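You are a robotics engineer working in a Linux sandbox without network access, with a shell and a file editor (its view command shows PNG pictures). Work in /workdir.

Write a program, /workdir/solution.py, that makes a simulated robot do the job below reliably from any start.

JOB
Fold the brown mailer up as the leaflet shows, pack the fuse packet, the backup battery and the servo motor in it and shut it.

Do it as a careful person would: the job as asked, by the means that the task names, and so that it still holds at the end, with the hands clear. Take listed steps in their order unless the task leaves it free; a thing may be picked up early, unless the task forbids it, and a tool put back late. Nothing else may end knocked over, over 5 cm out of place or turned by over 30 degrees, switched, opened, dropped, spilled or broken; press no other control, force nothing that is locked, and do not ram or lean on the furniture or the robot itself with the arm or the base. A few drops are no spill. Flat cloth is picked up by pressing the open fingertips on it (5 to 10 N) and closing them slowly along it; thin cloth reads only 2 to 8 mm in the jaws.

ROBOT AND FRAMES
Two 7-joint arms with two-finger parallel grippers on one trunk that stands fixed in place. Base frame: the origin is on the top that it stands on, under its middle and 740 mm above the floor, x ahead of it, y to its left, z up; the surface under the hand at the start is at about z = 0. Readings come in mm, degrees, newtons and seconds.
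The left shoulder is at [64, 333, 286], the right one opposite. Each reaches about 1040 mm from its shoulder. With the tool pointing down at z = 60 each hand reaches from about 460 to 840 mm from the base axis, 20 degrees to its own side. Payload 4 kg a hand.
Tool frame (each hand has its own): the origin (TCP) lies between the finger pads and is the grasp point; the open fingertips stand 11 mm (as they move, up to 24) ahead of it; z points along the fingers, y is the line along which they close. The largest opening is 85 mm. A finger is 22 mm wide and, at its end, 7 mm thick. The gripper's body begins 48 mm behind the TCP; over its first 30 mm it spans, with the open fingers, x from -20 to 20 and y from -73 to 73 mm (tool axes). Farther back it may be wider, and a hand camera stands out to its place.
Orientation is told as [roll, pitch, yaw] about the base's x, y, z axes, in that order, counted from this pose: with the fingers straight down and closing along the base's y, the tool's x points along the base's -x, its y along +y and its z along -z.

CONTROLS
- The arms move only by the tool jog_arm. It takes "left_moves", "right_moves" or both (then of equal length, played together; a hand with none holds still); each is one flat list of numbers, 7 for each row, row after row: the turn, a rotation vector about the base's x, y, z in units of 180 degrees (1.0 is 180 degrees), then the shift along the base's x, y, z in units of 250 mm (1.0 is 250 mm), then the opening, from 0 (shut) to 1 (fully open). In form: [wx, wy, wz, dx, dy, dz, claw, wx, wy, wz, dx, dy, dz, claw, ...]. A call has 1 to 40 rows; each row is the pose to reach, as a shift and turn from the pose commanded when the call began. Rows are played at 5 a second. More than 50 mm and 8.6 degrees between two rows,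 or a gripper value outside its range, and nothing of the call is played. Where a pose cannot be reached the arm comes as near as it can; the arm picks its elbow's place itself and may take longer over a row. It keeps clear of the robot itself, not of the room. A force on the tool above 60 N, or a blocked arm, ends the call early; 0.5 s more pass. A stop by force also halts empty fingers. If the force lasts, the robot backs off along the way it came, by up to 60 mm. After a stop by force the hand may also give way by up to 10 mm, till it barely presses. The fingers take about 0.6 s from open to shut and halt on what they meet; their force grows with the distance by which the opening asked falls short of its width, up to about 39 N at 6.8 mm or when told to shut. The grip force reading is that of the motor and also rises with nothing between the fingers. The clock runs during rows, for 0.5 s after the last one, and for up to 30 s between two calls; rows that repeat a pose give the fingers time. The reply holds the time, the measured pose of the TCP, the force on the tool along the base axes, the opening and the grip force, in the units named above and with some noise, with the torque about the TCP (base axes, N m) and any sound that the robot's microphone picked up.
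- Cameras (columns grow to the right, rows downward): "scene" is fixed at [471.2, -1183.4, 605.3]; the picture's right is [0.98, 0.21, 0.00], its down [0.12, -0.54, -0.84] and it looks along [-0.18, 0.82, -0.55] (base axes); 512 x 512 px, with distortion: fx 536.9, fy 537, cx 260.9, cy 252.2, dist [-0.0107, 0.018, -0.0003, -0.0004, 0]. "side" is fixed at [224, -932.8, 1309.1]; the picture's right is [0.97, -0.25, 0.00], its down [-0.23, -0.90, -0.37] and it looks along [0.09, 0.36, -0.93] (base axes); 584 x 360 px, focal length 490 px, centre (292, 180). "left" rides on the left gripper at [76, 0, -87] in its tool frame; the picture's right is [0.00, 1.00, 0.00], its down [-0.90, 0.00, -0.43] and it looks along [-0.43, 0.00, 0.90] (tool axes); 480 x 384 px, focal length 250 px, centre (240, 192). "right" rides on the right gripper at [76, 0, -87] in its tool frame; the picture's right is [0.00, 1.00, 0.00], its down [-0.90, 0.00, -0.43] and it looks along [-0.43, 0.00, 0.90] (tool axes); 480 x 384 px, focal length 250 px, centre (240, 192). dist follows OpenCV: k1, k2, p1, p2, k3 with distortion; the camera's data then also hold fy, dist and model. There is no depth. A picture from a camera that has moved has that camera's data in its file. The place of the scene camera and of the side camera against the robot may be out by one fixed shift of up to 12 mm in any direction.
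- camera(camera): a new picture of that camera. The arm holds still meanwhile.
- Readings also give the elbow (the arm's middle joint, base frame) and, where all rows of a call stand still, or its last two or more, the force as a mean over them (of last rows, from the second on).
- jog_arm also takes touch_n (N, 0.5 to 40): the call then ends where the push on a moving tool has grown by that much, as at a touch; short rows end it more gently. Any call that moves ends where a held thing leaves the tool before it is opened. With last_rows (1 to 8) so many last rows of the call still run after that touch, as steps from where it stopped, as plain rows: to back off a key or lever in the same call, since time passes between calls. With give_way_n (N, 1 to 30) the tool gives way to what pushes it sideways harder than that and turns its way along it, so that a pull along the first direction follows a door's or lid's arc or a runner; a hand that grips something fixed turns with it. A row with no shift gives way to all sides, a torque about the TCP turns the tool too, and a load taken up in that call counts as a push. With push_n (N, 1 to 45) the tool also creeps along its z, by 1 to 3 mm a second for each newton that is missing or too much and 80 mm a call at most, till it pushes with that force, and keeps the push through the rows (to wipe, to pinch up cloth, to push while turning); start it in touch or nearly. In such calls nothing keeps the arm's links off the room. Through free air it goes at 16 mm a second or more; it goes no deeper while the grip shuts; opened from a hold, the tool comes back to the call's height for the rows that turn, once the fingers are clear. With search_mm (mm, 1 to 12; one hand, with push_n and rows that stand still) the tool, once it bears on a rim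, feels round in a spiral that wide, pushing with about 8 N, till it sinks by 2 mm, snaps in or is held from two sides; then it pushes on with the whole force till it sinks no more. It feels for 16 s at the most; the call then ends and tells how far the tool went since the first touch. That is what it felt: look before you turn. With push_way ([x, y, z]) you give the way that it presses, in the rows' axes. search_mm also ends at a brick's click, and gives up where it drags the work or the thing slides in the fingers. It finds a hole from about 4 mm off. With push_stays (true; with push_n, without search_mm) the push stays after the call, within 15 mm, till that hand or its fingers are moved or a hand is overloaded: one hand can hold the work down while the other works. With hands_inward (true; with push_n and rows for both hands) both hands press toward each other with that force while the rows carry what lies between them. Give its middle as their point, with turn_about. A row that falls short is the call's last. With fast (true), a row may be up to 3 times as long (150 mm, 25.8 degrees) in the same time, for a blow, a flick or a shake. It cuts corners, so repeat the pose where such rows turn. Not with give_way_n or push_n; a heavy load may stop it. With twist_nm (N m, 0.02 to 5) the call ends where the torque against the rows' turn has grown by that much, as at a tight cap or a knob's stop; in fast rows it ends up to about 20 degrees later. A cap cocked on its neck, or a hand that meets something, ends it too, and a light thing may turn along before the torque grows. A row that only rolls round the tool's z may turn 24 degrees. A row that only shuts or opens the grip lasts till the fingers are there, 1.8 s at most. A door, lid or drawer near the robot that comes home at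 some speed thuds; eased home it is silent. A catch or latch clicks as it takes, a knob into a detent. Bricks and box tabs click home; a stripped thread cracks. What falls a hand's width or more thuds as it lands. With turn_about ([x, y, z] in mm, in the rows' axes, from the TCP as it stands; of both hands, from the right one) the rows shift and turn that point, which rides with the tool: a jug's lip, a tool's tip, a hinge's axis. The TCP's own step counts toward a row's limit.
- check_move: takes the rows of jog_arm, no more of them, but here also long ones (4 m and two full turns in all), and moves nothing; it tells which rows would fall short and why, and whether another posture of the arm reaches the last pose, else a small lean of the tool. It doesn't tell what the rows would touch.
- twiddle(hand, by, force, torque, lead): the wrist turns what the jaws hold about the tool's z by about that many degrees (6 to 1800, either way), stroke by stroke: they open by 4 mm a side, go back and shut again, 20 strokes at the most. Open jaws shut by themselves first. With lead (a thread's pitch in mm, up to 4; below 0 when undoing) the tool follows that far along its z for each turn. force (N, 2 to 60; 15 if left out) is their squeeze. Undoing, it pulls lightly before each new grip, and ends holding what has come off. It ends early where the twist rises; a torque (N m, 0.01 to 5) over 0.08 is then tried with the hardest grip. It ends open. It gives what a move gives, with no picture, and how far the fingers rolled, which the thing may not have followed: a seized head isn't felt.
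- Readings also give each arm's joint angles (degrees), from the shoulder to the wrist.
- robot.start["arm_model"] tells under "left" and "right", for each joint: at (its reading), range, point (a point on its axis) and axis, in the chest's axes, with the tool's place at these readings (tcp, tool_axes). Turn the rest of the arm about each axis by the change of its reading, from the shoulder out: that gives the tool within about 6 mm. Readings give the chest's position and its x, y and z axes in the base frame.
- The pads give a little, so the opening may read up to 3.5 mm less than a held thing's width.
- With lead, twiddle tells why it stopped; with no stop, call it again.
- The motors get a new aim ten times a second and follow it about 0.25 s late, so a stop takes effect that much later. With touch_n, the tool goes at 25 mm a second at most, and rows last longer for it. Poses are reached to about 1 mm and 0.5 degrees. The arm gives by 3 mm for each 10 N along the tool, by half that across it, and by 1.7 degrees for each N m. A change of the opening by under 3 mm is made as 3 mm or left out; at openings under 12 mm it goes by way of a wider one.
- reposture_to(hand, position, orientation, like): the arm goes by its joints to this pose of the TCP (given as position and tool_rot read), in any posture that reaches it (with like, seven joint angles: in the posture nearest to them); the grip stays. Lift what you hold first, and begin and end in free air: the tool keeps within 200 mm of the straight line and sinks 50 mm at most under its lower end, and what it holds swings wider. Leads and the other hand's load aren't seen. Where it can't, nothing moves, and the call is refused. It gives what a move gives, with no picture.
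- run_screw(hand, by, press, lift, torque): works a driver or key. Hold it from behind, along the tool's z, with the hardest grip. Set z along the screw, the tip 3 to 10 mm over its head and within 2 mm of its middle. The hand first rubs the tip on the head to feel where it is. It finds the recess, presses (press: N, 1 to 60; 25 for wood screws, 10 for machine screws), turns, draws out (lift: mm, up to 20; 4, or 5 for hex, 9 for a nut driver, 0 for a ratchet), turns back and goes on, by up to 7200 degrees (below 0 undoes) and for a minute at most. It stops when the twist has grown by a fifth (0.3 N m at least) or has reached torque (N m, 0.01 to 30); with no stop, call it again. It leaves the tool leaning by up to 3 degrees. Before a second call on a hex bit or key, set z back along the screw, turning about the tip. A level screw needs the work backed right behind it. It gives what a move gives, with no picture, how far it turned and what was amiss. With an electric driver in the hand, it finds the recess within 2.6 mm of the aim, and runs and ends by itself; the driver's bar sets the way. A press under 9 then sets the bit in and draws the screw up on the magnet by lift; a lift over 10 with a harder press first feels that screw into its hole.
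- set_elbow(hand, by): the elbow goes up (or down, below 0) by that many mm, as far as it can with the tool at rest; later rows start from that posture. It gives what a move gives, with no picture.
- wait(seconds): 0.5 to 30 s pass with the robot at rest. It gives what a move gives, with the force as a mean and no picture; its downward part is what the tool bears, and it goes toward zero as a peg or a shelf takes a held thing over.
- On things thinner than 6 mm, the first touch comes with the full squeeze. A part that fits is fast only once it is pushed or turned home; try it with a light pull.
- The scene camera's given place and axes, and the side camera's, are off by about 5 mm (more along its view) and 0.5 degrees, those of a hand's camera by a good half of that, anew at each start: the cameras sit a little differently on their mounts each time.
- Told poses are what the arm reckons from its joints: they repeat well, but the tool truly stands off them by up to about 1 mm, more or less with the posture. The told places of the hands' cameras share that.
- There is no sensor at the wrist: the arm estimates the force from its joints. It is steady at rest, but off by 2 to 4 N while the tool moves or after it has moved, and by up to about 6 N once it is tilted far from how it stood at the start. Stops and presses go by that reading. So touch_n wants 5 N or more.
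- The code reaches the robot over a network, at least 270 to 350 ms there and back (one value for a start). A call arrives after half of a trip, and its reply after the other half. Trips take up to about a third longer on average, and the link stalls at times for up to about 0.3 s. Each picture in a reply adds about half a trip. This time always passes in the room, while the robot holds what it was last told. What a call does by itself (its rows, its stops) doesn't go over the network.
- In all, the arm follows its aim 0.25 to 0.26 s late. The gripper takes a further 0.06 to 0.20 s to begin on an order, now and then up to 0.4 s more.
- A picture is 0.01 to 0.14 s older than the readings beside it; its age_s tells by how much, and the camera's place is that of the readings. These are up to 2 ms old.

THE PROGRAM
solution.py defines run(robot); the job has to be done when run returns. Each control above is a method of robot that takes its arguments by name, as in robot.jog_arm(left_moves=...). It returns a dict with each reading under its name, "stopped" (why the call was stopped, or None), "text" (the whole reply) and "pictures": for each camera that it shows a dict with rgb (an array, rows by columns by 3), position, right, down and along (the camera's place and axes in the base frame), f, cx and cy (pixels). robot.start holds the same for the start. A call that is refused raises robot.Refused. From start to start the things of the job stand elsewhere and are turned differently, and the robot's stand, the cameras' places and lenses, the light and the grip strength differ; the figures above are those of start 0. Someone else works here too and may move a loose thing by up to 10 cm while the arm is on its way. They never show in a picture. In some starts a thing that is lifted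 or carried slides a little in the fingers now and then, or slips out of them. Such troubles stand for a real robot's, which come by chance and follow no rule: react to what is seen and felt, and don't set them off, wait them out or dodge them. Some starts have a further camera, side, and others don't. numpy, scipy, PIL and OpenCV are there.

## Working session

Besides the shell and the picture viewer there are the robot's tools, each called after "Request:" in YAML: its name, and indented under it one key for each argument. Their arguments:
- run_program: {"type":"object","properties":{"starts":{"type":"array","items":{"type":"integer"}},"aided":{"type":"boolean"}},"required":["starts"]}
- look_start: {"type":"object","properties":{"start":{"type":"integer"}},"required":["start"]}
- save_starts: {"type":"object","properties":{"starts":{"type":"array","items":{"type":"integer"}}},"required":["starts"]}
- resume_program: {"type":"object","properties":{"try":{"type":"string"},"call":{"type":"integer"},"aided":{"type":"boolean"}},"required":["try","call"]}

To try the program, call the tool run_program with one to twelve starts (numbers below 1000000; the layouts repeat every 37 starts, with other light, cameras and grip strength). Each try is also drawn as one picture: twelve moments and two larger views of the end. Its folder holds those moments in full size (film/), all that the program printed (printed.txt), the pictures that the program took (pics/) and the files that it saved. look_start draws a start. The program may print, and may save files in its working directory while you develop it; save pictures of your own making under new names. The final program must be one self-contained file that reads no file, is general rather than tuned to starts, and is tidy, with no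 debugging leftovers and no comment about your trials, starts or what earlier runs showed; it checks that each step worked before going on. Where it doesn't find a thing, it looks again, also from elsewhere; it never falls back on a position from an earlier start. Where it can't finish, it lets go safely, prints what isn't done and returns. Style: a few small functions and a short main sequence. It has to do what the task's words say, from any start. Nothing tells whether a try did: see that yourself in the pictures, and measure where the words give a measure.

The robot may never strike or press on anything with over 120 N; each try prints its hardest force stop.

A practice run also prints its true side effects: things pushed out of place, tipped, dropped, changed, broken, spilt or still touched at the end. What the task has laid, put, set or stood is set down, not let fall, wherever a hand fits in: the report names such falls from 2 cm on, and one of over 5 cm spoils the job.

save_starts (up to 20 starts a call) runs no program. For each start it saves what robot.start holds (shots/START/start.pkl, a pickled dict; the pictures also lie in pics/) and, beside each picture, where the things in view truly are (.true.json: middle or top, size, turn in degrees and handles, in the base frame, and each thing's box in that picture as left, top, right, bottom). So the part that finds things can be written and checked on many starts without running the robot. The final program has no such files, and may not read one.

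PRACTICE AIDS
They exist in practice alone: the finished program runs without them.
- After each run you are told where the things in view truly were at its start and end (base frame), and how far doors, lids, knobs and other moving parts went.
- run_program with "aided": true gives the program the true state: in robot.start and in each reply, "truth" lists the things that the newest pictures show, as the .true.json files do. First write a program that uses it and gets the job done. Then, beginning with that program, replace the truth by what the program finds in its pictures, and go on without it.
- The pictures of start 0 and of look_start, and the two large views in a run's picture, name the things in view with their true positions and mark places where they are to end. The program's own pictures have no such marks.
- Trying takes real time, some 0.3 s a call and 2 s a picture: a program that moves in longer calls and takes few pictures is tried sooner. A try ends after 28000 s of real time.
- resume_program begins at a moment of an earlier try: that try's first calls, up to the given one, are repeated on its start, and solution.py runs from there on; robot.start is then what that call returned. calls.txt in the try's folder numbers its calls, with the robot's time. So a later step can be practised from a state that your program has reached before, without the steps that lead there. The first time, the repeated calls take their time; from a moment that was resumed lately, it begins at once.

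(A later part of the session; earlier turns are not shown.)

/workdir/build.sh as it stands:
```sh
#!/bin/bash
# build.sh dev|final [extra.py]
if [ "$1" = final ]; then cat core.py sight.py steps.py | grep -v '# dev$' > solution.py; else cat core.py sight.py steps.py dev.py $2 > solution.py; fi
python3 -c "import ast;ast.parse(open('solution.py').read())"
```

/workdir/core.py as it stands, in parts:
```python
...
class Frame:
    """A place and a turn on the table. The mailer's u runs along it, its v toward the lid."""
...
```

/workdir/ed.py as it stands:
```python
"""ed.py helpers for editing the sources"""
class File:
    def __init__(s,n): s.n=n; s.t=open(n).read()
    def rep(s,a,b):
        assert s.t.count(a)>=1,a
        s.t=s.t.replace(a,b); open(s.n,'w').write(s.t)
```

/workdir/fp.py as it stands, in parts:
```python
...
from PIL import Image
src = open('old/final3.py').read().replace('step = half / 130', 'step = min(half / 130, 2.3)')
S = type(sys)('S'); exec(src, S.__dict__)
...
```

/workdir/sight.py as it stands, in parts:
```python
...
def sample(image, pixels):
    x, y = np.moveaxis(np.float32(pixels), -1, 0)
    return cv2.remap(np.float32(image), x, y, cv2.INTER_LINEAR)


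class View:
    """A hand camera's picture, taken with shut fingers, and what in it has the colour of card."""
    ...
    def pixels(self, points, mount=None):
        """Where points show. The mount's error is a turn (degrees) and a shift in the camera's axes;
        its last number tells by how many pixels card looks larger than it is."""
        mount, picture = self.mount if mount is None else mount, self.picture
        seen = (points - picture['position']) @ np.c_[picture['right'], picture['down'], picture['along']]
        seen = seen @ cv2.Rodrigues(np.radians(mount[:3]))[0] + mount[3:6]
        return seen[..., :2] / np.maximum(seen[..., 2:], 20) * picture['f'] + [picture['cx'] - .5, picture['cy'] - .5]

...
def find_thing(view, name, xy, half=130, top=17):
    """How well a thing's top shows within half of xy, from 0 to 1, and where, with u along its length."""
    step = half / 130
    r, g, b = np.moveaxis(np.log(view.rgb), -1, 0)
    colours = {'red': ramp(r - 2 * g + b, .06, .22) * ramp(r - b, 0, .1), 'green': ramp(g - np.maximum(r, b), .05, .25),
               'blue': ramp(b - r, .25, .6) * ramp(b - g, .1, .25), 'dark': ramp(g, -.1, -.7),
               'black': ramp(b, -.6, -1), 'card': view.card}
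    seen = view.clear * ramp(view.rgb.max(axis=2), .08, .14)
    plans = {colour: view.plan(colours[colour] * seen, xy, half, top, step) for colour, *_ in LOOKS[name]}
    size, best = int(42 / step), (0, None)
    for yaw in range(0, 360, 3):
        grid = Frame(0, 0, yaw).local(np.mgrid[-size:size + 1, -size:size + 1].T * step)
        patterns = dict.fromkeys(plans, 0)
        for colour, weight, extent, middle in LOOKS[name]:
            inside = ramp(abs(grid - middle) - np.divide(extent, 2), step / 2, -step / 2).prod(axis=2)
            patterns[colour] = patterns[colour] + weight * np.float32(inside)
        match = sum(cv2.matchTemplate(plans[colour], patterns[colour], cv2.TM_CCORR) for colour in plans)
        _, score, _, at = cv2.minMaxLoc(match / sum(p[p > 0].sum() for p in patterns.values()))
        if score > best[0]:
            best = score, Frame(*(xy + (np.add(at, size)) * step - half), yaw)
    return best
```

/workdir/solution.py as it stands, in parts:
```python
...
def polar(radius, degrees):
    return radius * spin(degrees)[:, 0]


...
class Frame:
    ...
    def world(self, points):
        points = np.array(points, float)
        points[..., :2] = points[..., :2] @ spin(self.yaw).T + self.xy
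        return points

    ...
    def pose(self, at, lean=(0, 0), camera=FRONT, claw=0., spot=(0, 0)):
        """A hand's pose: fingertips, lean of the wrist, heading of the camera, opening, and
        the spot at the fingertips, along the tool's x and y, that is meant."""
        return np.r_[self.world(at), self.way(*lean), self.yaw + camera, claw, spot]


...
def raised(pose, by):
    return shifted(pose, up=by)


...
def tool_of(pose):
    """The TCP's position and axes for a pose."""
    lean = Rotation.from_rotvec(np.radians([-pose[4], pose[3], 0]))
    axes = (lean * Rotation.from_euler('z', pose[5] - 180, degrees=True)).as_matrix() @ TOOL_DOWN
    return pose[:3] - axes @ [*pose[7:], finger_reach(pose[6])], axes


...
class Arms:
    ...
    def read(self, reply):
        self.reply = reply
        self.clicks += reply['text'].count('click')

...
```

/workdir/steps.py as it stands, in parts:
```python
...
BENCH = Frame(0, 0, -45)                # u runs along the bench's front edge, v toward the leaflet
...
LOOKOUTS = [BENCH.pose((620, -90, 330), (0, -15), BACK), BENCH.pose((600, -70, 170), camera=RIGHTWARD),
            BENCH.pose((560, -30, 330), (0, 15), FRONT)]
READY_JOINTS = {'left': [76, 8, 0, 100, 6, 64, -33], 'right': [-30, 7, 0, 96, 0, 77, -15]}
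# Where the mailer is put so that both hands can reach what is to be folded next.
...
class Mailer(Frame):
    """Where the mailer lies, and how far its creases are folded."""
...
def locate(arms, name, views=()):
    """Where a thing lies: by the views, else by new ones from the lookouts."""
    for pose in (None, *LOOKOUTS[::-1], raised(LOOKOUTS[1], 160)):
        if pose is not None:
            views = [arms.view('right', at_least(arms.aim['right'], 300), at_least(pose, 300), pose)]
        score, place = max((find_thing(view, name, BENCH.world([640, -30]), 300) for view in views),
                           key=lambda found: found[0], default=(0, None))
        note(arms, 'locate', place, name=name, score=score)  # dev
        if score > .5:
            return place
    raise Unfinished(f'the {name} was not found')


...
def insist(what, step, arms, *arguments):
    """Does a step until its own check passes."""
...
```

```bash
cd /workdir && python3 - <<'EOF'
from ed import File
s = File('sight.py'); s.rep('step = half / 130', 'step = min(half / 130, 2.3)')
s = File('steps.py')
s.rep("for pose in (None, *LOOKOUTS[::-1], raised(LOOKOUTS[1], 160)):", "for pose in (None, LOOKOUTS[2], OVER_STRIP, LOOKOUTS[0], LOOKOUTS[1], raised(LOOKOUTS[1], 160)):")
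s.rep("BENCH.world([640, -30]), 300)", "BENCH.world([720, 0]), 380)")
s.rep("READY_JOINTS = {", "OVER_STRIP = BENCH.pose((770, 110, 290), (0, -12))\nREADY_JOINTS = {")
EOF
./build.sh final && diff solution.py old/final3.py; python3 - <<'EOF'
import numpy as np, cv2, sys
S = type(sys)('S'); exec(open('/workdir/solution.py').read(), S.__dict__)
def view(pose):
    p, a = S.tool_of(pose)
    pic = dict(position=p + a @ [76, 0, -87], right=a @ [0, 1, 0], down=a @ [-.9, 0, -.43], along=a @ [-.43, 0, .9], f=250, cx=240, cy=192, rgb=np.random.randint(100, 200, (384, 480, 3)))
    return S.View(pic, np.zeros(7))
views = [view(p) for p in (S.LOOKOUTS[2], S.OVER_STRIP, S.LOOKOUTS[0], S.LOOKOUTS[1], S.raised(S.LOOKOUTS[1], 160))]
print('     ' + ' '.join('%4d' % u for u in range(350, 951, 50)))
for v in range(300, -301, -50):
    row = []
    for u in range(350, 951, 50):
        xy = S.BENCH.world([u, v]); ring = np.array([[np.r_[xy + S.polar(34, a), 17] for a in range(0, 360, 30)]])
        inwin = np.all(abs(xy - S.BENCH.world([720, 0])) < 338)
        row.append(''.join(str(i) for i, w in enumerate(views) if inwin and S.sample(w.clear, w.pixels(ring)).min() > .9)[:4] or '-')
    print('%4d ' % v + ' '.join('%4s' % r for r in row))
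EOF
```

```text
450c450
<     step = min(half / 130, 2.3)
---
>     step = half / 130
478d477
< OVER_STRIP = BENCH.pose((770, 110, 290), (0, -12))
661c660
<     for pose in (None, LOOKOUTS[2], OVER_STRIP, LOOKOUTS[0], LOOKOUTS[1], raised(LOOKOUTS[1], 160)):
---
>     for pose in (None, *LOOKOUTS[::-1], raised(LOOKOUTS[1], 160)):
664c663
<         score, place = max((find_thing(view, name, BENCH.world([720, 0]), 380) for view in views),
---
>         score, place = max((find_thing(view, name, BENCH.world([640, -30]), 300) for view in views),
      350  400  450  500  550  600  650  700  750  800  850  900  950
 300    -    -    -    -   14    1    1    1    1    1    1    -    -
 250    -    -    -   14   14   14   14    1    1    1    1    1    -
 200    -    -  134   14   14   14   14   14    1    1   01   01   01
 150    -   34   34  134  134  134   14   14    1   01   01   01   01
 100  024  024 0234 1234 1234 1234 1234 0124  012  012  012  012  012
  50  024  024  024  234 1234 1234 1234 0124  012  012  012  012  012
   0   02   02   02  024 0234 0234 0234  024   02   02   02   02   02
 -50   02   02   02  024  024 0234 0234  024   02   02   02   02    2
-100   02   02   02  024  024 0234 0234  024   02   02   02   02    2
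-150    -   02   02 0234  034  034  034   04   02   02   02   02    2
-200    -    -  024 0234  034  034  034   04   02   02   02   02    2
-250    -    -    -  034  034  034  034   04   02   02   02   02    -
-300    -    -    -    -   34    4    4    4    -    -    -    -    -
```

```bash
cd /workdir && cp solution.py old/final4.py && ./build.sh dev
```

```text
(no output)
```

Request:
run_program:
  starts: [131]

```text
start 131: the program ran to its end; ended at 740 s after 300 calls; force stops 0; side effects: none; picture: runs/109_start131/film.png
truly, at the start (base frame, mm): brown mailer middle [237.0, -415.0, 2.0], turned -39.0 degrees; fuse packet middle [496.0, -569.0, 9.0], turned 4.0 degrees; brown mailer inside top [240.0, -412.0, 3.0], turned -39.0 degrees; backup battery middle [539.0, -402.0, 9.0], turned 174.0 degrees; servo motor middle [603.0, -542.0, 9.0], turned -77.0 degrees; leaflet middle [564.0, -127.0, 133.0], turned -44.0 degrees; brown mailer right inner wall middle [391.0, -541.0, 2.0], turned to 0.0 degrees (shut 90.0, open 0.0); brown mailer right wall top middle [364.0, -520.0, 2.0], turned to 0.0 degrees (shut 90.0, open 0.0); brown mailer right outer wall middle [337.0, -498.0, 2.0], turned to -0.0 degrees (shut 90.0, open 0.0); brown mailer right front ear middle [274.0, -559.0, 2.0], turned to -0.0 degrees (shut 90.0, open 0.0); brown mailer tuck flap middle [402.0, -214.0, 2.0], turned to -0.0 degrees (shut 90.0, open 0.0); pink cloth middle [146.0, -24.0, 17.0], its own corners [[87.0, -79.0, 1.0], [165.0, -61.0, 1.0], [229.0, 74.0, 1.0], [116.0, 59.0, 6.0]], 26% lying open; brown mailer right back ear middle [386.0, -424.0, 2.0], turned to 0.0 degrees (shut 90.0, open 0.0); brown mailer left lid wing middle [264.0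, -208.0, 2.0], turned to 0.0 degrees (shut 90.0, open 0.0); brown mailer lid middle [349.0, -279.0, 2.0], turned to -0.0 degrees (shut 90.0, open 0.0); brown mailer right lid wing middle [435.0, -348.0, 2.0], turned to 0.0 degrees (shut 90.0, open 0.0)
truly, at the end (base frame, mm): brown mailer middle [414.0, -299.0, 2.0], turned -49.0 degrees; fuse packet middle [378.0, -260.0, 12.0], turned 42.0 degrees; brown mailer inside top [417.0, -296.0, 3.0], turned -49.0 degrees; backup battery middle [450.0, -340.0, 12.0], turned 40.0 degrees; servo motor middle [423.0, -296.0, 12.0], turned -139.0 degrees; pink cloth middle [146.0, -24.0, 17.0], its own corners [[87.0, -79.0, 1.0], [165.0, -61.0, 1.0], [229.0, 74.0, 1.0], [116.0, 59.0, 6.0]], 26% lying open; brown mailer right wall top middle [476.0, -371.0, 65.0], turned to 85.6 degrees (shut 90.0, open 0.0); brown mailer right front ear middle [451.0, -392.0, 32.0], turned to 89.5 degrees (shut 90.0, open 0.0); brown mailer right lid wing middle [470.0, -363.0, 39.0], turned to 95.1 degrees (shut 90.0, open 0.0); brown mailer lid middle [414.0, -299.0, 62.0], turned to 91.2 degrees (shut 90.0, open 0.0); brown mailer right inner wall middle [473.0, -368.0, 34.0], turned to 93.8 degrees (shut 90.0, open 0.0); brown mailer right outer wall middle [478.0, -373.0, 33.0], turned to 89.6 degrees (shut 90.0, open 0.0); brown mailer front wall middle [370.0, -337.0, 33.0], turned to 89.2 degrees (shut 90.0, open 0.0); brown mailer tuck flap middle [372.0, -335.0, 32.0], turned to 88.4 degrees (shut 90.0, open 0.0); brown mailer left wall top middle [351.0, -227.0, 64.0], turned to 92.1 degrees (shut 90.0, open 0.0); brown mailer right back ear middle [499.0, -350.0, 31.0], turned to 89.5 degrees (shut 90.0, open 0.0)
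truly, parts that move: brown mailer right inner wall turns from 90 (shut) to 0 (open) degrees: 0 at the start, 0 to 126.9 on the way, 93.8 at the end; brown mailer right wall top turns from 90 (shut) to 0 (open) degrees: 0 at the start, -0.1 to 87.1 on the way, 85.6 at the end; brown mailer right outer wall turns from 90 (shut) to 0 (open) degrees: -0 at the start, -0 to 90.4 on the way, 89.6 at the end; brown mailer right front ear turns from 90 (shut) to 0 (open) degrees: -0 at the start, -19.7 to 150.4 on the way, 89.5 at the end; brown mailer tuck flap turns from 90 (shut) to 0 (open) degrees: -0 at the start, -0 to 116.9 on the way, 88.4 at the end; brown mailer right back ear turns from 90 (shut) to 0 (open) degrees: 0 at the start, -35.5 to 146 on the way, 89.5 at the end; brown mailer left lid wing turns from 90 (shut) to 0 (open) degrees: 0 at the start, -7.5 to 170.3 on the way, 95 at the end; brown mailer lid turns from 90 (shut) to 0 (open) degrees: -0 at the start, -11.4 to 91.2 on the way, 91.2 at the end
```

```bash
cd /workdir && grep -E " (sight|locate|gripped|set|packed|AGAIN|TROUBLE) |reach" runs/109_start131/log.txt | cut -c1-130
```

```text
#9 t19 locate at[ 497.1 -569.4    3. ] name=fuse packet score=0.67
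#9 t19 locate at[ 538.5 -406.1  174. ] name=backup battery score=0.77
#9 t19 locate at[ 602.9 -553.3  282. ] name=servo motor score=0.65
#11 t27 sight at[ 499.1 -569.4    3. ] name=fuse packet score=0.68
#14 t33 gripped name=fuse packet gap=36.3
#16 t38 set name=fuse packet gap=36.3 z=4.78
#20 t46 sight at[ 539.5 -404.1  174. ] name=backup battery score=0.75
#23 t52 gripped name=backup battery gap=32.7
#25 t60 set name=backup battery gap=32.7 z=4.54
#29 t66 locate at[ 531.6 -601.6   45. ] name=fuse packet score=0.7
#29 t66 locate at[ 648.9 -482.    42. ] name=backup battery score=0.51
#29 t66 locate at[ 605.2 -553.3  288. ] name=servo motor score=0.57
#192 t477 packed at[ 395.9 -382.6  312. ] name=fuse packet score=0.01
#194 t482 sight at[ 530.6 -602.6   45. ] name=fuse packet score=0.65
#197 t488 gripped name=fuse packet gap=36.0
#199 t496 set name=fuse packet gap=36.0 z=12.61
#203 t501 packed at[ 379.2 -258.4   39. ] name=fuse packet score=0.62
#205 t503 packed name=backup battery score=0
#207 t507 sight at[ 651.9 -483.    45. ] name=backup battery score=0.76
#210 t513 gripped name=backup battery gap=32.7
#212 t521 set name=backup battery gap=32.7 z=11.42
#216 t526 packed at[ 448.  -337.4   39. ] name=backup battery score=0.75
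#218 t528 packed at[ 490.8 -377.8   45. ] name=servo motor score=0.22
#220 t534 sight at[ 603.2 -551.3  282. ] name=servo motor score=0.81
#223 t541 gripped name=servo motor gap=36.0
#225 t550 set name=servo motor gap=36.0 z=8.29
#229 t554 packed at[ 420.8 -278.7   39. ] name=servo motor score=0.59
```

```bash
cd /workdir && cat x2.py; tail -12 steps.py; cat > x9.py <<'EOF'

def do_job(arms):
    box = Mailer(Frame(413, -297, -50))
    box.folds = {'front': 90, 'back': 90, 'lid': 0, **{f'{s} {p}': 90 for s in ('left', 'right') for p in ('wall', 'rim', 'inner wall', 'front ear', 'back ear')}}
    places = {'backup battery': Frame(651, -483, 45), 'servo motor': Frame(603, -551, 282)}
    for name in places:
        insist(f'packing the {name}', pack, arms, box, name, places)
EOF
./build.sh dev x9.py
```

```text
def do_job(arms):
    get_ready(arms)
    box, views = survey(arms)
    insist('setting the things aside', make_room, arms, {}, views)
    insist('freeing the mailer', unsnag, arms, box)
    insist('raising the front wall', raise_front, arms, box)
    note(arms, 'done', box)
    insist('shutting the lid', shut_lid, arms, box)


def run(robot):
    robot = Logged(robot)  # dev
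    arms = Arms(robot)
    try:
        do_job(arms)
    except (Unfinished, robot.Refused) as trouble:
        print('Not done:', trouble)
    clear_hands(arms)
    finish(arms)  # dev
```

Request:
resume_program:
  try: "108_start131"
  call: 213

```text
start 131: the program ran to its end; ended at 607 s after 44 calls; force stops 0; side effects: none; picture: runs/110_start131/film.png
truly, at the start (base frame, mm): brown mailer middle [237.0, -415.0, 2.0], turned -39.0 degrees; fuse packet middle [496.0, -569.0, 9.0], turned 4.0 degrees; brown mailer inside top [240.0, -412.0, 3.0], turned -39.0 degrees; backup battery middle [539.0, -402.0, 9.0], turned 174.0 degrees; servo motor middle [603.0, -542.0, 9.0], turned -77.0 degrees; leaflet middle [564.0, -127.0, 133.0], turned -44.0 degrees; brown mailer right inner wall middle [391.0, -541.0, 2.0], turned to 0.0 degrees (shut 90.0, open 0.0); brown mailer right wall top middle [364.0, -520.0, 2.0], turned to 0.0 degrees (shut 90.0, open 0.0); brown mailer right outer wall middle [337.0, -498.0, 2.0], turned to -0.0 degrees (shut 90.0, open 0.0); brown mailer right front ear middle [274.0, -559.0, 2.0], turned to -0.0 degrees (shut 90.0, open 0.0); brown mailer tuck flap middle [402.0, -214.0, 2.0], turned to -0.0 degrees (shut 90.0, open 0.0); pink cloth middle [146.0, -24.0, 17.0], its own corners [[87.0, -79.0, 1.0], [165.0, -61.0, 1.0], [229.0, 74.0, 1.0], [116.0, 59.0, 6.0]], 26% lying open; brown mailer right back ear middle [386.0, -424.0, 2.0], turned to 0.0 degrees (shut 90.0, open 0.0); brown mailer left lid wing middle [264.0, -208.0, 2.0], turned to 0.0 degrees (shut 90.0, open 0.0); brown mailer lid middle [349.0, -279.0, 2.0], turned to -0.0 degrees (shut 90.0, open 0.0); brown mailer right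 lid wing middle [435.0, -348.0, 2.0], turned to 0.0 degrees (shut 90.0, open 0.0)
truly, at the end (base frame, mm): brown mailer middle [413.0, -297.0, 2.0], turned -50.0 degrees; fuse packet middle [377.0, -258.0, 12.0], turned 40.0 degrees; brown mailer inside top [416.0, -294.0, 3.0], turned -50.0 degrees; backup battery middle [448.0, -339.0, 12.0], turned 40.0 degrees; servo motor middle [422.0, -294.0, 12.0], turned -140.0 degrees; brown mailer tuck flap middle [458.0, -259.0, 204.0], turned to 0.9 degrees (shut 90.0, open 0.0); pink cloth middle [146.0, -24.0, 17.0], its own corners [[87.0, -79.0, 1.0], [165.0, -61.0, 1.0], [229.0, 74.0, 1.0], [116.0, 59.0, 6.0]], 26% lying open; brown mailer right lid wing middle [528.0, -344.0, 121.0], turned to -0.3 degrees (shut 90.0, open 0.0); brown mailer left lid wing middle [387.0, -175.0, 121.0], turned to 0.2 degrees (shut 90.0, open 0.0); brown mailer right wall top middle [474.0, -370.0, 64.0], turned to 93.4 degrees (shut 90.0, open 0.0); brown mailer right front ear middle [449.0, -390.0, 32.0], turned to 89.5 degrees (shut 90.0, open 0.0); brown mailer lid middle [458.0, -259.0, 121.0], turned to 0.4 degrees (shut 90.0, open 0.0); brown mailer right outer wall middle [476.0, -373.0, 33.0], turned to 89.6 degrees (shut 90.0, open 0.0); brown mailer right inner wall middle [471.0, -367.0, 33.0], turned to 85.9 degrees (shut 90.0, open 0.0); brown mailer front wall middle [368.0, -334.0, 33.0], turned to 90.1 degrees (shut 90.0, open 0.0); brown mailer left wall top middle [352.0, -224.0, 64.0], turned to 92.8 degrees (shut 90.0, open 0.0)
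truly, parts that move: brown mailer right inner wall turns from 90 (shut) to 0 (open) degrees: 0 at the start, 0 to 127.8 on the way, 85.9 at the end; brown mailer right wall top turns from 90 (shut) to 0 (open) degrees: 0 at the start, -0.3 to 94.8 on the way, 93.4 at the end; brown mailer right outer wall turns from 90 (shut) to 0 (open) degrees: -0 at the start, -0 to 90.4 on the way, 89.6 at the end; brown mailer right front ear turns from 90 (shut) to 0 (open) degrees: -0 at the start, -16.9 to 149.7 on the way, 89.5 at the end; brown mailer tuck flap turns from 90 (shut) to 0 (open) degrees: -0 at the start, -0.1 to 3.5 on the way, 0.9 at the end; brown mailer right back ear turns from 90 (shut) to 0 (open) degrees: 0 at the start, -38.9 to 146.5 on the way, 89.5 at the end; brown mailer left lid wing turns from 90 (shut) to 0 (open) degrees: 0 at the start, 0 to 0.3 on the way, 0.2 at the end; brown mailer lid turns from 90 (shut) to 0 (open) degrees: -0 at the start, -8.6 to 33.3 on the way, 0.4 at the end
```

```bash
cd /workdir && grep -E " (sight|locate|gripped|set|packed|AGAIN|TROUBLE) |reach" runs/110_start131/log.txt | cut -c1-130; ./build.sh final; cmp solution.py old/final4.py && echo final4
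```

```text
#2 t524 packed name=backup battery score=0
#4 t528 sight at[ 711. -418.  132.] name=backup battery score=0.14
#4 t528 locate name=backup battery score=0
#6 t533 locate at[ 720.2 -419.9   42. ] name=backup battery score=0.32
#8 t536 locate at[ 722.5 -419.9   45. ] name=backup battery score=0.68
#10 t539 sight at[ 722.5 -416.9   45. ] name=backup battery score=0.77
#13 t545 gripped name=backup battery gap=32.7
#15 t553 set name=backup battery gap=32.7 z=12.0
#19 t559 packed at[ 449.5 -340.1   39. ] name=backup battery score=0.8
#21 t561 packed at[ 491.2 -386.9   45. ] name=servo motor score=0.22
#23 t565 sight at[ 606. -552.  282.] name=servo motor score=0.79
#26 t571 gripped name=servo motor gap=36.0
#28 t580 set name=servo motor gap=36.0 z=8.78
#32 t585 packed at[ 425.4 -281.8   39. ] name=servo motor score=0.54
final4
```

Request:
run_program:
  starts: [139,140,141,142,143,145,146,148,150,151,152,168]

```text
start 139: the program ran to its end; ended at 779 s after 309 calls; force stops 0; side effects: none; picture: runs/111_start139/film.png
truly, at the start (base frame, mm): brown mailer middle [250.0, -396.0, 2.0], turned -22.0 degrees; fuse packet middle [383.0, -596.0, 9.0], turned 89.0 degrees; brown mailer inside top [251.0, -392.0, 3.0], turned -22.0 degrees; backup battery middle [551.0, -402.0, 9.0], turned -124.0 degrees; servo motor middle [451.0, -666.0, 9.0], turned 132.0 degrees; leaflet middle [576.0, -124.0, 133.0], turned -45.0 degrees; brown mailer right inner wall middle [435.0, -469.0, 2.0], turned to 0.0 degrees (shut 90.0, open 0.0); brown mailer right wall top middle [403.0, -456.0, 2.0], turned to 0.0 degrees (shut 90.0, open 0.0); brown mailer right front ear middle [330.0, -522.0, 2.0], turned to -0.0 degrees (shut 90.0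, open 0.0); brown mailer right outer wall middle [371.0, -444.0, 2.0], turned to -0.0 degrees (shut 90.0, open 0.0); brown mailer tuck flap middle [345.0, -154.0, 2.0], turned to -0.0 degrees (shut 90.0, open 0.0); brown mailer right back ear middle [394.0, -358.0, 2.0], turned to 0.0 degrees (shut 90.0, open 0.0); brown mailer front wall middle [217.0, -478.0, 2.0], turned to 0.0 degrees (shut 90.0, open 0.0); brown mailer right lid wing middle [418.0, -272.0, 2.0], turned to 0.0 degrees (shut 90.0, open 0.0); brown mailer lid middle [315.0, -232.0, 2.0], turned to -0.0 degrees (shut 90.0, open 0.0); model arm hand middle [820.0, -682.0, 270.0], turned to -0.0 degrees (shut -15.0, open 90.0)
truly, at the end (base frame, mm): brown mailer middle [411.0, -301.0, 2.0], turned -50.0 degrees; fuse packet middle [376.0, -262.0, 12.0], turned 41.0 degrees; brown mailer inside top [414.0, -299.0, 3.0], turned -50.0 degrees; backup battery middle [447.0, -342.0, 12.0], turned -140.0 degrees; servo motor middle [403.0, -308.0, 12.0], turned 40.0 degrees; pink cloth middle [146.0, -24.0, 17.0], its own corners [[87.0, -79.0, 1.0], [165.0, -61.0, 1.0], [229.0, 74.0, 1.0], [116.0, 59.0, 6.0]], 26% lying open; brown mailer right wall top middle [472.0, -374.0, 65.0], turned to 82.9 degrees (shut 90.0, open 0.0); brown mailer right front ear middle [447.0, -395.0, 32.0], turned to 89.5 degrees (shut 90.0, open 0.0); brown mailer right lid wing middle [467.0, -366.0, 39.0], turned to 92.2 degrees (shut 90.0, open 0.0); brown mailer right inner wall middle [470.0, -371.0, 34.0], turned to 96.4 degrees (shut 90.0, open 0.0); brown mailer lid middle [411.0, -301.0, 62.0], turned to 91.2 degrees (shut 90.0, open 0.0); brown mailer right outer wall middle [474.0, -376.0, 33.0], turned to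 89.6 degrees (shut 90.0, open 0.0); brown mailer front wall middle [366.0, -338.0, 33.0], turned to 89.2 degrees (shut 90.0, open 0.0); brown mailer tuck flap middle [369.0, -336.0, 32.0], turned to 88.4 degrees (shut 90.0, open 0.0); brown mailer left wall top middle [349.0, -228.0, 64.0], turned to 91.9 degrees (shut 90.0, open 0.0); brown mailer right back ear middle [496.0, -354.0, 31.0], turned to 89.5 degrees (shut 90.0, open 0.0)
truly, parts that move: brown mailer right inner wall turns from 90 (shut) to 0 (open) degrees: 0 at the start, 0 to 125.8 on the way, 96.4 at the end; brown mailer right wall top turns from 90 (shut) to 0 (open) degrees: 0 at the start, 0 to 84.6 on the way, 82.9 at the end; brown mailer right front ear turns from 90 (shut) to 0 (open) degrees: -0 at the start, -22.6 to 151.5 on the way, 89.5 at the end; brown mailer right outer wall turns from 90 (shut) to 0 (open) degrees: -0 at the start, -0 to 90.5 on the way, 89.6 at the end; brown mailer tuck flap turns from 90 (shut) to 0 (open) degrees: -0 at the start, -0 to 126.8 on the way, 88.4 at the end; brown mailer right back ear turns from 90 (shut) to 0 (open) degrees: 0 at the start, -39 to 143.4 on the way, 89.5 at the end; brown mailer front wall turns from 90 (shut) to 0 (open) degrees: 0 at the start, 0 to 144.6 on the way, 89.2 at the end; brown mailer right lid wing turns from 90 (shut) to 0 (open) degrees: 0 at the start, -0.7 to 166.8 on the way, 92.2 at the end

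start 140: the program ran to its end; ended at 732 s after 303 calls; force stops 0; side effects: none; picture: runs/111_start140/film.png
truly, at the start (base frame, mm): brown mailer middle [288.0, -367.0, 2.0], turned -17.0 degrees; fuse packet middle [461.0, -622.0, 9.0], turned -38.0 degrees; brown mailer inside top [289.0, -363.0, 3.0], turned -17.0 degrees; backup battery middle [574.0, -440.0, 9.0], turned -62.0 degrees; servo motor middle [382.0, -696.0, 9.0], turned -124.0 degrees; brown mailer tuck flap middle [364.0, -118.0, 2.0], turned to -0.0 degrees (shut 90.0, open 0.0); brown mailer right front ear middle [377.0, -486.0, 2.0], turned to -0.0 degrees (shut 90.0, open 0.0); brown mailer lid middle [340.0, -198.0, 2.0], turned to -0.0 degrees (shut 90.0, open 0.0); leaflet middle [604.0, -162.0, 133.0], turned -49.0 degrees; brown mailer left lid wing middle [234.0, -165.0, 2.0], turned to 0.0 degrees (shut 90.0, open 0.0); brown mailer right inner wall middle [478.0, -425.0, 2.0], turned to 0.0 degrees (shut 90.0, open 0.0); pink cloth middle [146.0, -24.0, 17.0], its own corners [[87.0, -79.0, 1.0], [165.0, -61.0, 1.0], [229.0, 74.0, 1.0], [116.0, 59.0, 6.0]], 26% lying open; brown mailer right wall top middle [445.0, -415.0, 2.0], turned to 0.0 degrees (shut 90.0, open 0.0); brown mailer right lid wing middle [445.0, -230.0, 2.0], turned to 0.0 degrees (shut 90.0, open 0.0); brown mailer right outer wall middle [412.0, -405.0, 2.0], turned to -0.0 degrees (shut 90.0, open 0.0); brown mailer front wall middle [262.0, -452.0, 2.0], turned to 0.0 degrees (shut 90.0, open 0.0)
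truly, at the end (base frame, mm): brown mailer middle [409.0, -303.0, 2.0], turned -49.0 degrees; fuse packet middle [373.0, -262.0, 12.0], turned -140.0 degrees; brown mailer inside top [412.0, -301.0, 3.0], turned -49.0 degrees; servo motor middle [417.0, -299.0, 12.0], turned -139.0 degrees; pink cloth middle [146.0, -24.0, 17.0], its own corners [[87.0, -79.0, 1.0], [165.0, -61.0, 1.0], [229.0, 74.0, 1.0], [116.0, 59.0, 6.0]], 26% lying open; brown mailer right wall top middle [470.0, -375.0, 65.0], turned to 83.6 degrees (shut 90.0, open 0.0); brown mailer right front ear middle [446.0, -396.0, 32.0], turned to 89.5 degrees (shut 90.0, open 0.0); brown mailer right lid wing middle [464.0, -367.0, 39.0], turned to 95.4 degrees (shut 90.0, open 0.0); brown mailer right inner wall middle [468.0, -373.0, 34.0], turned to 95.7 degrees (shut 90.0, open 0.0); brown mailer lid middle [409.0, -303.0, 62.0], turned to 91.2 degrees (shut 90.0, open 0.0); brown mailer right outer wall middle [473.0, -378.0, 33.0], turned to 89.6 degrees (shut 90.0, open 0.0); brown mailer front wall middle [364.0, -341.0, 33.0], turned to 89.2 degrees (shut 90.0, open 0.0); brown mailer tuck flap middle [367.0, -339.0, 32.0], turned to 88.4 degrees (shut 90.0, open 0.0); brown mailer left wall top middle [347.0, -231.0, 64.0], turned to 91.9 degrees (shut 90.0, open 0.0); brown mailer right back ear middle [494.0, -355.0, 31.0], turned to 89.5 degrees (shut 90.0, open 0.0); blue cloth middle [-11.0, -152.0, 23.0], its own corners [[-11.0, -145.0, 1.0], [40.0, -192.0, 1.0], [78.0, -187.0, 3.0], [-72.0, -102.0, 16.0]], 18% lying open
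truly, parts that move: brown mailer tuck flap turns from 90 (shut) to 0 (open) degrees: -0 at the start, -0 to 115.7 on the way, 88.4 at the end; brown mailer right front ear turns from 90 (shut) to 0 (open) degrees: -0 at the start, -25.5 to 152.8 on the way, 89.5 at the end; brown mailer lid turns from 90 (shut) to 0 (open) degrees: -0 at the start, -11.2 to 91.2 on the way, 91.2 at the end; brown mailer left lid wing turns from 90 (shut) to 0 (open) degrees: 0 at the start, -8 to 172 on the way, 97.9 at the end; brown mailer right inner wall turns from 90 (shut) to 0 (open) degrees: 0 at the start, 0 to 124.5 on the way, 95.7 at the end; brown mailer right wall top turns from 90 (shut) to 0 (open) degrees: 0 at the start, -0.2 to 85.3 on the way, 83.6 at the end; brown mailer right lid wing turns from 90 (shut) to 0 (open) degrees: 0 at the start, -0.3 to 172 on the way, 95.4 at the end; brown mailer right outer wall turns from 90 (shut) to 0 (open) degrees: -0 at the start, -0 to 90.5 on the way, 89.6 at the end

start 141: the program ran to its end; ended at 899 s after 358 calls; force stops 1, the hardest at 60 N; side effects: none; picture: runs/111_start141/film.png
truly, at the start (base frame, mm): brown mailer middle [275.0, -420.0, 2.0], turned -44.0 degrees; fuse packet middle [561.0, -419.0, 9.0], turned -88.0 degrees; brown mailer inside top [278.0, -417.0, 3.0], turned -44.0 degrees; backup battery middle [469.0, -638.0, 9.0], turned 5.0 degrees; servo motor middle [595.0, -505.0, 9.0], turned 75.0 degrees; leaflet middle [573.0, -132.0, 133.0], turned -49.0 degrees; brown mailer tuck flap middle [455.0, -232.0, 2.0], turned to -0.0 degrees (shut 90.0, open 0.0); brown mailer right back ear middle [423.0, -440.0, 2.0], turned to 0.0 degrees (shut 90.0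, open 0.0); brown mailer right wall top middle [394.0, -534.0, 2.0], turned to 0.0 degrees (shut 90.0, open 0.0); brown mailer right outer wall middle [369.0, -510.0, 2.0], turned to -0.0 degrees (shut 90.0, open 0.0); brown mailer right inner wall middle [419.0, -558.0, 2.0], turned to 0.0 degrees (shut 90.0, open 0.0); brown mailer left lid wing middle [317.0, -216.0, 2.0], turned to 0.0 degrees (shut 90.0, open 0.0); brown mailer right lid wing middle [477.0, -368.0, 2.0], turned to 0.0 degrees (shut 90.0, open 0.0); brown mailer lid middle [397.0, -292.0, 2.0], turned to -0.0 degrees (shut 90.0, open 0.0); brown mailer right front ear middle [302.0, -567.0, 2.0], turned to -0.0 degrees (shut 90.0, open 0.0); brown mailer back wall middle [337.0, -356.0, 2.0], turned to -0.0 degrees (shut 90.0, open 0.0)
truly, at the end (base frame, mm): brown mailer middle [414.0, -303.0, 2.0], turned -49.0 degrees; fuse packet middle [378.0, -261.0, 12.0], turned -138.0 degrees; brown mailer inside top [417.0, -300.0, 3.0], turned -49.0 degrees; backup battery middle [447.0, -342.0, 12.0], turned 41.0 degrees; servo motor middle [402.0, -308.0, 12.0], turned 41.0 degrees; pink cloth middle [146.0, -24.0, 17.0], its own corners [[87.0, -79.0, 1.0], [165.0, -61.0, 1.0], [229.0, 74.0, 1.0], [116.0, 59.0, 6.0]], 26% lying open; brown mailer right wall top middle [476.0, -375.0, 64.0], turned to 91.8 degrees (shut 90.0, open 0.0); brown mailer right lid wing middle [470.0, -367.0, 39.0], turned to 95.0 degrees (shut 90.0, open 0.0); brown mailer lid middle [414.0, -303.0, 62.0], turned to 91.1 degrees (shut 90.0, open 0.0); brown mailer right outer wall middle [478.0, -377.0, 33.0], turned to 89.6 degrees (shut 90.0, open 0.0); brown mailer front wall middle [370.0, -341.0, 33.0], turned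 to 89.2 degrees (shut 90.0, open 0.0); brown mailer right inner wall middle [474.0, -372.0, 33.0], turned to 87.5 degrees (shut 90.0, open 0.0); brown mailer tuck flap middle [372.0, -339.0, 32.0], turned to 88.5 degrees (shut 90.0, open 0.0); brown mailer left wall top middle [351.0, -231.0, 65.0], turned to 85.2 degrees (shut 90.0, open 0.0); brown mailer right back ear middle [500.0, -354.0, 31.0], turned to 89.5 degrees (shut 90.0, open 0.0); blue cloth middle [-11.0, -152.0, 23.0], its own corners [[-11.0, -145.0, 1.0], [40.0, -192.0, 1.0], [78.0, -187.0, 3.0], [-72.0, -102.0, 16.0]], 18% lying open
truly, parts that move: brown mailer tuck flap turns from 90 (shut) to 0 (open) degrees: -0 at the start, -0 to 115.6 on the way, 88.5 at the end; brown mailer right back ear turns from 90 (shut) to 0 (open) degrees: 0 at the start, -38.9 to 149 on the way, 89.5 at the end; brown mailer right wall top turns from 90 (shut) to 0 (open) degrees: 0 at the start, -1.3 to 94.4 on the way, 91.8 at the end; brown mailer right outer wall turns from 90 (shut) to 0 (open) degrees: -0 at the start, -0.1 to 90.5 on the way, 89.6 at the end; brown mailer right inner wall turns from 90 (shut) to 0 (open) degrees: 0 at the start, -0.1 to 127.7 on the way, 87.5 at the end; brown mailer left lid wing turns from 90 (shut) to 0 (open) degrees: 0 at the start, -8.6 to 166.9 on the way, 95 at the end; brown mailer right lid wing turns from 90 (shut) to 0 (open) degrees: 0 at the start, -0.7 to 172 on the way, 95 at the end; brown mailer lid turns from 90 (shut) to 0 (open) degrees: -0 at the start, -10.4 to 91.2 on the way, 91.1 at the end

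start 142: the program ran to its end; ended at 771 s after 319 calls; force stops 0; side effects: none; picture: runs/111_start142/film.png
truly, at the start (base frame, mm): brown mailer middle [228.0, -396.0, 2.0], turned -50.0 degrees; fuse packet middle [515.0, -485.0, 9.0], turned 38.0 degrees; brown mailer inside top [231.0, -393.0, 3.0], turned -50.0 degrees; backup battery middle [493.0, -602.0, 9.0], turned 4.0 degrees; servo motor middle [406.0, -673.0, 9.0], turned -52.0 degrees; brown mailer right inner wall middle [356.0, -548.0, 2.0], turned to 0.0 degrees (shut 90.0, open 0.0); leaflet middle [587.0, -135.0, 133.0], turned -47.0 degrees; brown mailer right wall top middle [334.0, -522.0, 2.0], turned to 0.0 degrees (shut 90.0, open 0.0); brown mailer right outer wall middle [312.0, -495.0, 2.0], turned to -0.0 degrees (shut 90.0, open 0.0); brown mailer right back ear middle [373.0, -432.0, 2.0], turned to 0.0 degrees (shut 90.0, open 0.0); brown mailer left lid wing middle [294.0, -197.0, 2.0], turned to 0.0 degrees (shut 90.0, open 0.0); brown mailer right front ear middle [238.0, -544.0, 2.0], turned to -0.0 degrees (shut 90.0, open 0.0); brown mailer tuck flap middle [428.0, -229.0, 2.0], turned to -0.0 degrees (shut 90.0, open 0.0); pink cloth middle [146.0, -24.0, 17.0], its own corners [[87.0, -79.0, 1.0], [165.0, -61.0, 1.0], [229.0, 74.0, 1.0], [116.0, 59.0, 6.0]], 26% lying open; brown mailer right lid wing middle [435.0, -367.0, 2.0], turned to 0.0 degrees (shut 90.0, open 0.0); brown mailer lid middle [364.0, -282.0, 2.0], turned to -0.0 degrees (shut 90.0, open 0.0)
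truly, at the end (base frame, mm): brown mailer middle [410.0, -306.0, 2.0], turned -49.0 degrees; fuse packet middle [371.0, -267.0, 12.0], turned 41.0 degrees; brown mailer inside top [413.0, -303.0, 3.0], turned -49.0 degrees; backup battery middle [443.0, -345.0, 12.0], turned 42.0 degrees; servo motor middle [417.0, -302.0, 12.0], turned -138.0 degrees; pink cloth middle [146.0, -24.0, 17.0], its own corners [[87.0, -79.0, 1.0], [165.0, -61.0, 1.0], [229.0, 74.0, 1.0], [116.0, 59.0, 6.0]], 26% lying open; brown mailer right wall top middle [472.0, -378.0, 65.0], turned to 86.8 degrees (shut 90.0, open 0.0); brown mailer right front ear middle [448.0, -399.0, 32.0], turned to 89.5 degrees (shut 90.0, open 0.0); brown mailer right lid wing middle [466.0, -370.0, 39.0], turned to 93.2 degrees (shut 90.0, open 0.0); brown mailer lid middle [410.0, -306.0, 62.0], turned to 91.1 degrees (shut 90.0, open 0.0); brown mailer right outer wall middle [474.0, -380.0, 33.0], turned to 89.6 degrees (shut 90.0, open 0.0); brown mailer right inner wall middle [470.0, -375.0, 34.0], turned to 92.6 degrees (shut 90.0, open 0.0); brown mailer front wall middle [366.0, -344.0, 33.0], turned to 89.2 degrees (shut 90.0, open 0.0); brown mailer tuck flap middle [368.0, -342.0, 32.0], turned to 88.5 degrees (shut 90.0, open 0.0); brown mailer left wall top middle [347.0, -234.0, 64.0], turned to 93.1 degrees (shut 90.0, open 0.0); brown mailer right back ear middle [496.0, -357.0, 31.0], turned to 89.5 degrees (shut 90.0, open 0.0)
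truly, parts that move: brown mailer right inner wall turns from 90 (shut) to 0 (open) degrees: 0 at the start, 0 to 125.1 on the way, 92.6 at the end; brown mailer right wall top turns from 90 (shut) to 0 (open) degrees: 0 at the start, -0.3 to 88.3 on the way, 86.8 at the end; brown mailer right outer wall turns from 90 (shut) to 0 (open) degrees: -0 at the start, -0.1 to 90.4 on the way, 89.6 at the end; brown mailer right back ear turns from 90 (shut) to 0 (open) degrees: 0 at the start, -37.5 to 148.3 on the way, 89.5 at the end; brown mailer left lid wing turns from 90 (shut) to 0 (open) degrees: 0 at the start, -15.7 to 169.7 on the way, 96.5 at the end; brown mailer right front ear turns from 90 (shut) to 0 (open) degrees: -0 at the start, -14.1 to 150.6 on the way, 89.5 at the end; brown mailer tuck flap turns from 90 (shut) to 0 (open) degrees: -0 at the start, -0 to 126.5 on the way, 88.5 at the end; brown mailer right lid wing turns from 90 (shut) to 0 (open) degrees: 0 at the start, -0.4 to 170.5 on the way, 93.2 at the end

start 143: the program ran to its end; ended at 712 s after 295 calls; force stops 0; side effects: none; picture: runs/111_start143/film.png
truly, at the start (base frame, mm): brown mailer middle [275.0, -456.0, 2.0], turned -42.0 degrees; fuse packet middle [554.0, -586.0, 9.0], turned 154.0 degrees; brown mailer inside top [277.0, -453.0, 3.0], turned -42.0 degrees; backup battery middle [574.0, -482.0, 9.0], turned 74.0 degrees; servo motor middle [393.0, -705.0, 9.0], turned 34.0 degrees; brown mailer right inner wall middle [423.0, -588.0, 2.0], turned to 0.0 degrees (shut 90.0, open 0.0); brown mailer right wall top middle [398.0, -565.0, 2.0], turned to 0.0 degrees (shut 90.0, open 0.0); brown mailer right back ear middle [423.0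, -470.0, 2.0], turned to 0.0 degrees (shut 90.0, open 0.0); brown mailer right outer wall middle [372.0, -542.0, 2.0], turned to -0.0 degrees (shut 90.0, open 0.0); brown mailer right lid wing middle [475.0, -397.0, 2.0], turned to 0.0 degrees (shut 90.0, open 0.0); leaflet middle [569.0, -142.0, 133.0], turned -52.0 degrees; brown mailer right front ear middle [306.0, -601.0, 2.0], turned to -0.0 degrees (shut 90.0, open 0.0); model arm hand middle [820.0, -682.0, 270.0], turned to -0.0 degrees (shut -15.0, open 90.0); model arm forearm middle [820.0, -670.0, 213.0], turned to -0.0 degrees (shut -15.0, open 95.0); brown mailer back wall middle [334.0, -389.0, 2.0], turned to -0.0 degrees (shut 90.0, open 0.0); model arm upper link middle [820.0, -660.0, 129.0], turned to -0.0 degrees (shut -15.0, open 55.0)
truly, at the end (base frame, mm): brown mailer middle [415.0, -300.0, 2.0], turned -49.0 degrees; fuse packet middle [380.0, -258.0, 12.0], turned 40.0 degrees; brown mailer inside top [418.0, -297.0, 3.0], turned -49.0 degrees; backup battery middle [450.0, -337.0, 12.0], turned 42.0 degrees; servo motor middle [406.0, -303.0, 12.0], turned 41.0 degrees; pink cloth middle [146.0, -24.0, 17.0], its own corners [[87.0, -79.0, 1.0], [165.0, -61.0, 1.0], [229.0, 74.0, 1.0], [116.0, 59.0, 6.0]], 26% lying open; brown mailer right wall top middle [477.0, -372.0, 65.0], turned to 86.1 degrees (shut 90.0, open 0.0); brown mailer right front ear middle [453.0, -393.0, 32.0], turned to 89.5 degrees (shut 90.0, open 0.0); brown mailer right lid wing middle [471.0, -364.0, 39.0], turned to 95.9 degrees (shut 90.0, open 0.0); brown mailer lid middle [415.0, -300.0, 62.0], turned to 91.1 degrees (shut 90.0, open 0.0); brown mailer right outer wall middle [479.0, -375.0, 33.0],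 turned to 89.6 degrees (shut 90.0, open 0.0); brown mailer right inner wall middle [475.0, -369.0, 34.0], turned to 93.2 degrees (shut 90.0, open 0.0); brown mailer front wall middle [371.0, -338.0, 33.0], turned to 89.2 degrees (shut 90.0, open 0.0); brown mailer tuck flap middle [374.0, -336.0, 32.0], turned to 88.4 degrees (shut 90.0, open 0.0); brown mailer left wall top middle [353.0, -228.0, 65.0], turned to 86.0 degrees (shut 90.0, open 0.0); brown mailer right back ear middle [501.0, -352.0, 31.0], turned to 89.5 degrees (shut 90.0, open 0.0)
truly, parts that move: brown mailer right inner wall turns from 90 (shut) to 0 (open) degrees: 0 at the start, 0 to 124.6 on the way, 93.2 at the end; brown mailer right wall top turns from 90 (shut) to 0 (open) degrees: 0 at the start, -0.1 to 87.4 on the way, 86.1 at the end; brown mailer right back ear turns from 90 (shut) to 0 (open) degrees: 0 at the start, -35.4 to 144.6 on the way, 89.5 at the end; brown mailer right outer wall turns from 90 (shut) to 0 (open) degrees: -0 at the start, -0 to 90.4 on the way, 89.6 at the end; brown mailer right lid wing turns from 90 (shut) to 0 (open) degrees: 0 at the start, -0.8 to 171.4 on the way, 95.9 at the end; brown mailer right front ear turns from 90 (shut) to 0 (open) degrees: -0 at the start, -21.1 to 151.5 on the way, 89.5 at the end; model arm hand turns from -15 (shut) to 90 (open) degrees: -0 at the start, -0 to -0 on the way, -0 at the end; model arm forearm turns from -15 (shut) to 95 (open) degrees: -0 at the start, -0 to -0 on the way, -0 at the end

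start 145: the program ran to its end; ended at 784 s after 326 calls; force stops 0; side effects: none; picture: runs/111_start145/film.png
truly, at the start (base frame, mm): brown mailer middle [260.0, -393.0, 2.0], turned -45.0 degrees; fuse packet middle [322.0, -622.0, 9.0], turned -34.0 degrees; brown mailer inside top [263.0, -391.0, 3.0], turned -45.0 degrees; backup battery middle [526.0, -482.0, 9.0], turned 154.0 degrees; servo motor middle [428.0, -667.0, 9.0], turned -36.0 degrees; leaflet middle [558.0, -112.0, 133.0], turned -48.0 degrees; brown mailer right inner wall middle [401.0, -534.0, 2.0], turned to 0.0 degrees (shut 90.0, open 0.0); brown mailer right wall top middle [376.0, -510.0, 2.0], turned to 0.0 degrees (shut 90.0, open 0.0); brown mailer right outer wall middle [352.0, -485.0, 2.0], turned to -0.0 degrees (shut 90.0, open 0.0); brown mailer right front ear middle [283.0, -541.0, 2.0], turned to -0.0 degrees (shut 90.0, open 0.0); brown mailer left lid wing middle [307.0, -190.0, 2.0], turned to 0.0 degrees (shut 90.0, open 0.0); brown mailer tuck flap middle [444.0, -209.0, 2.0], turned to -0.0 degrees (shut 90.0, open 0.0); brown mailer right back ear middle [407.0, -417.0, 2.0], turned to 0.0 degrees (shut 90.0, open 0.0); pink cloth middle [146.0, -24.0, 17.0], its own corners [[87.0, -79.0, 1.0], [165.0, -61.0, 1.0], [229.0, 74.0, 1.0], [116.0, 59.0, 6.0]], 26% lying open; brown mailer lid middle [385.0, -269.0, 2.0], turned to -0.0 degrees (shut 90.0, open 0.0); brown mailer front wall middle [197.0, -456.0, 2.0], turned to 0.0 degrees (shut 90.0, open 0.0)
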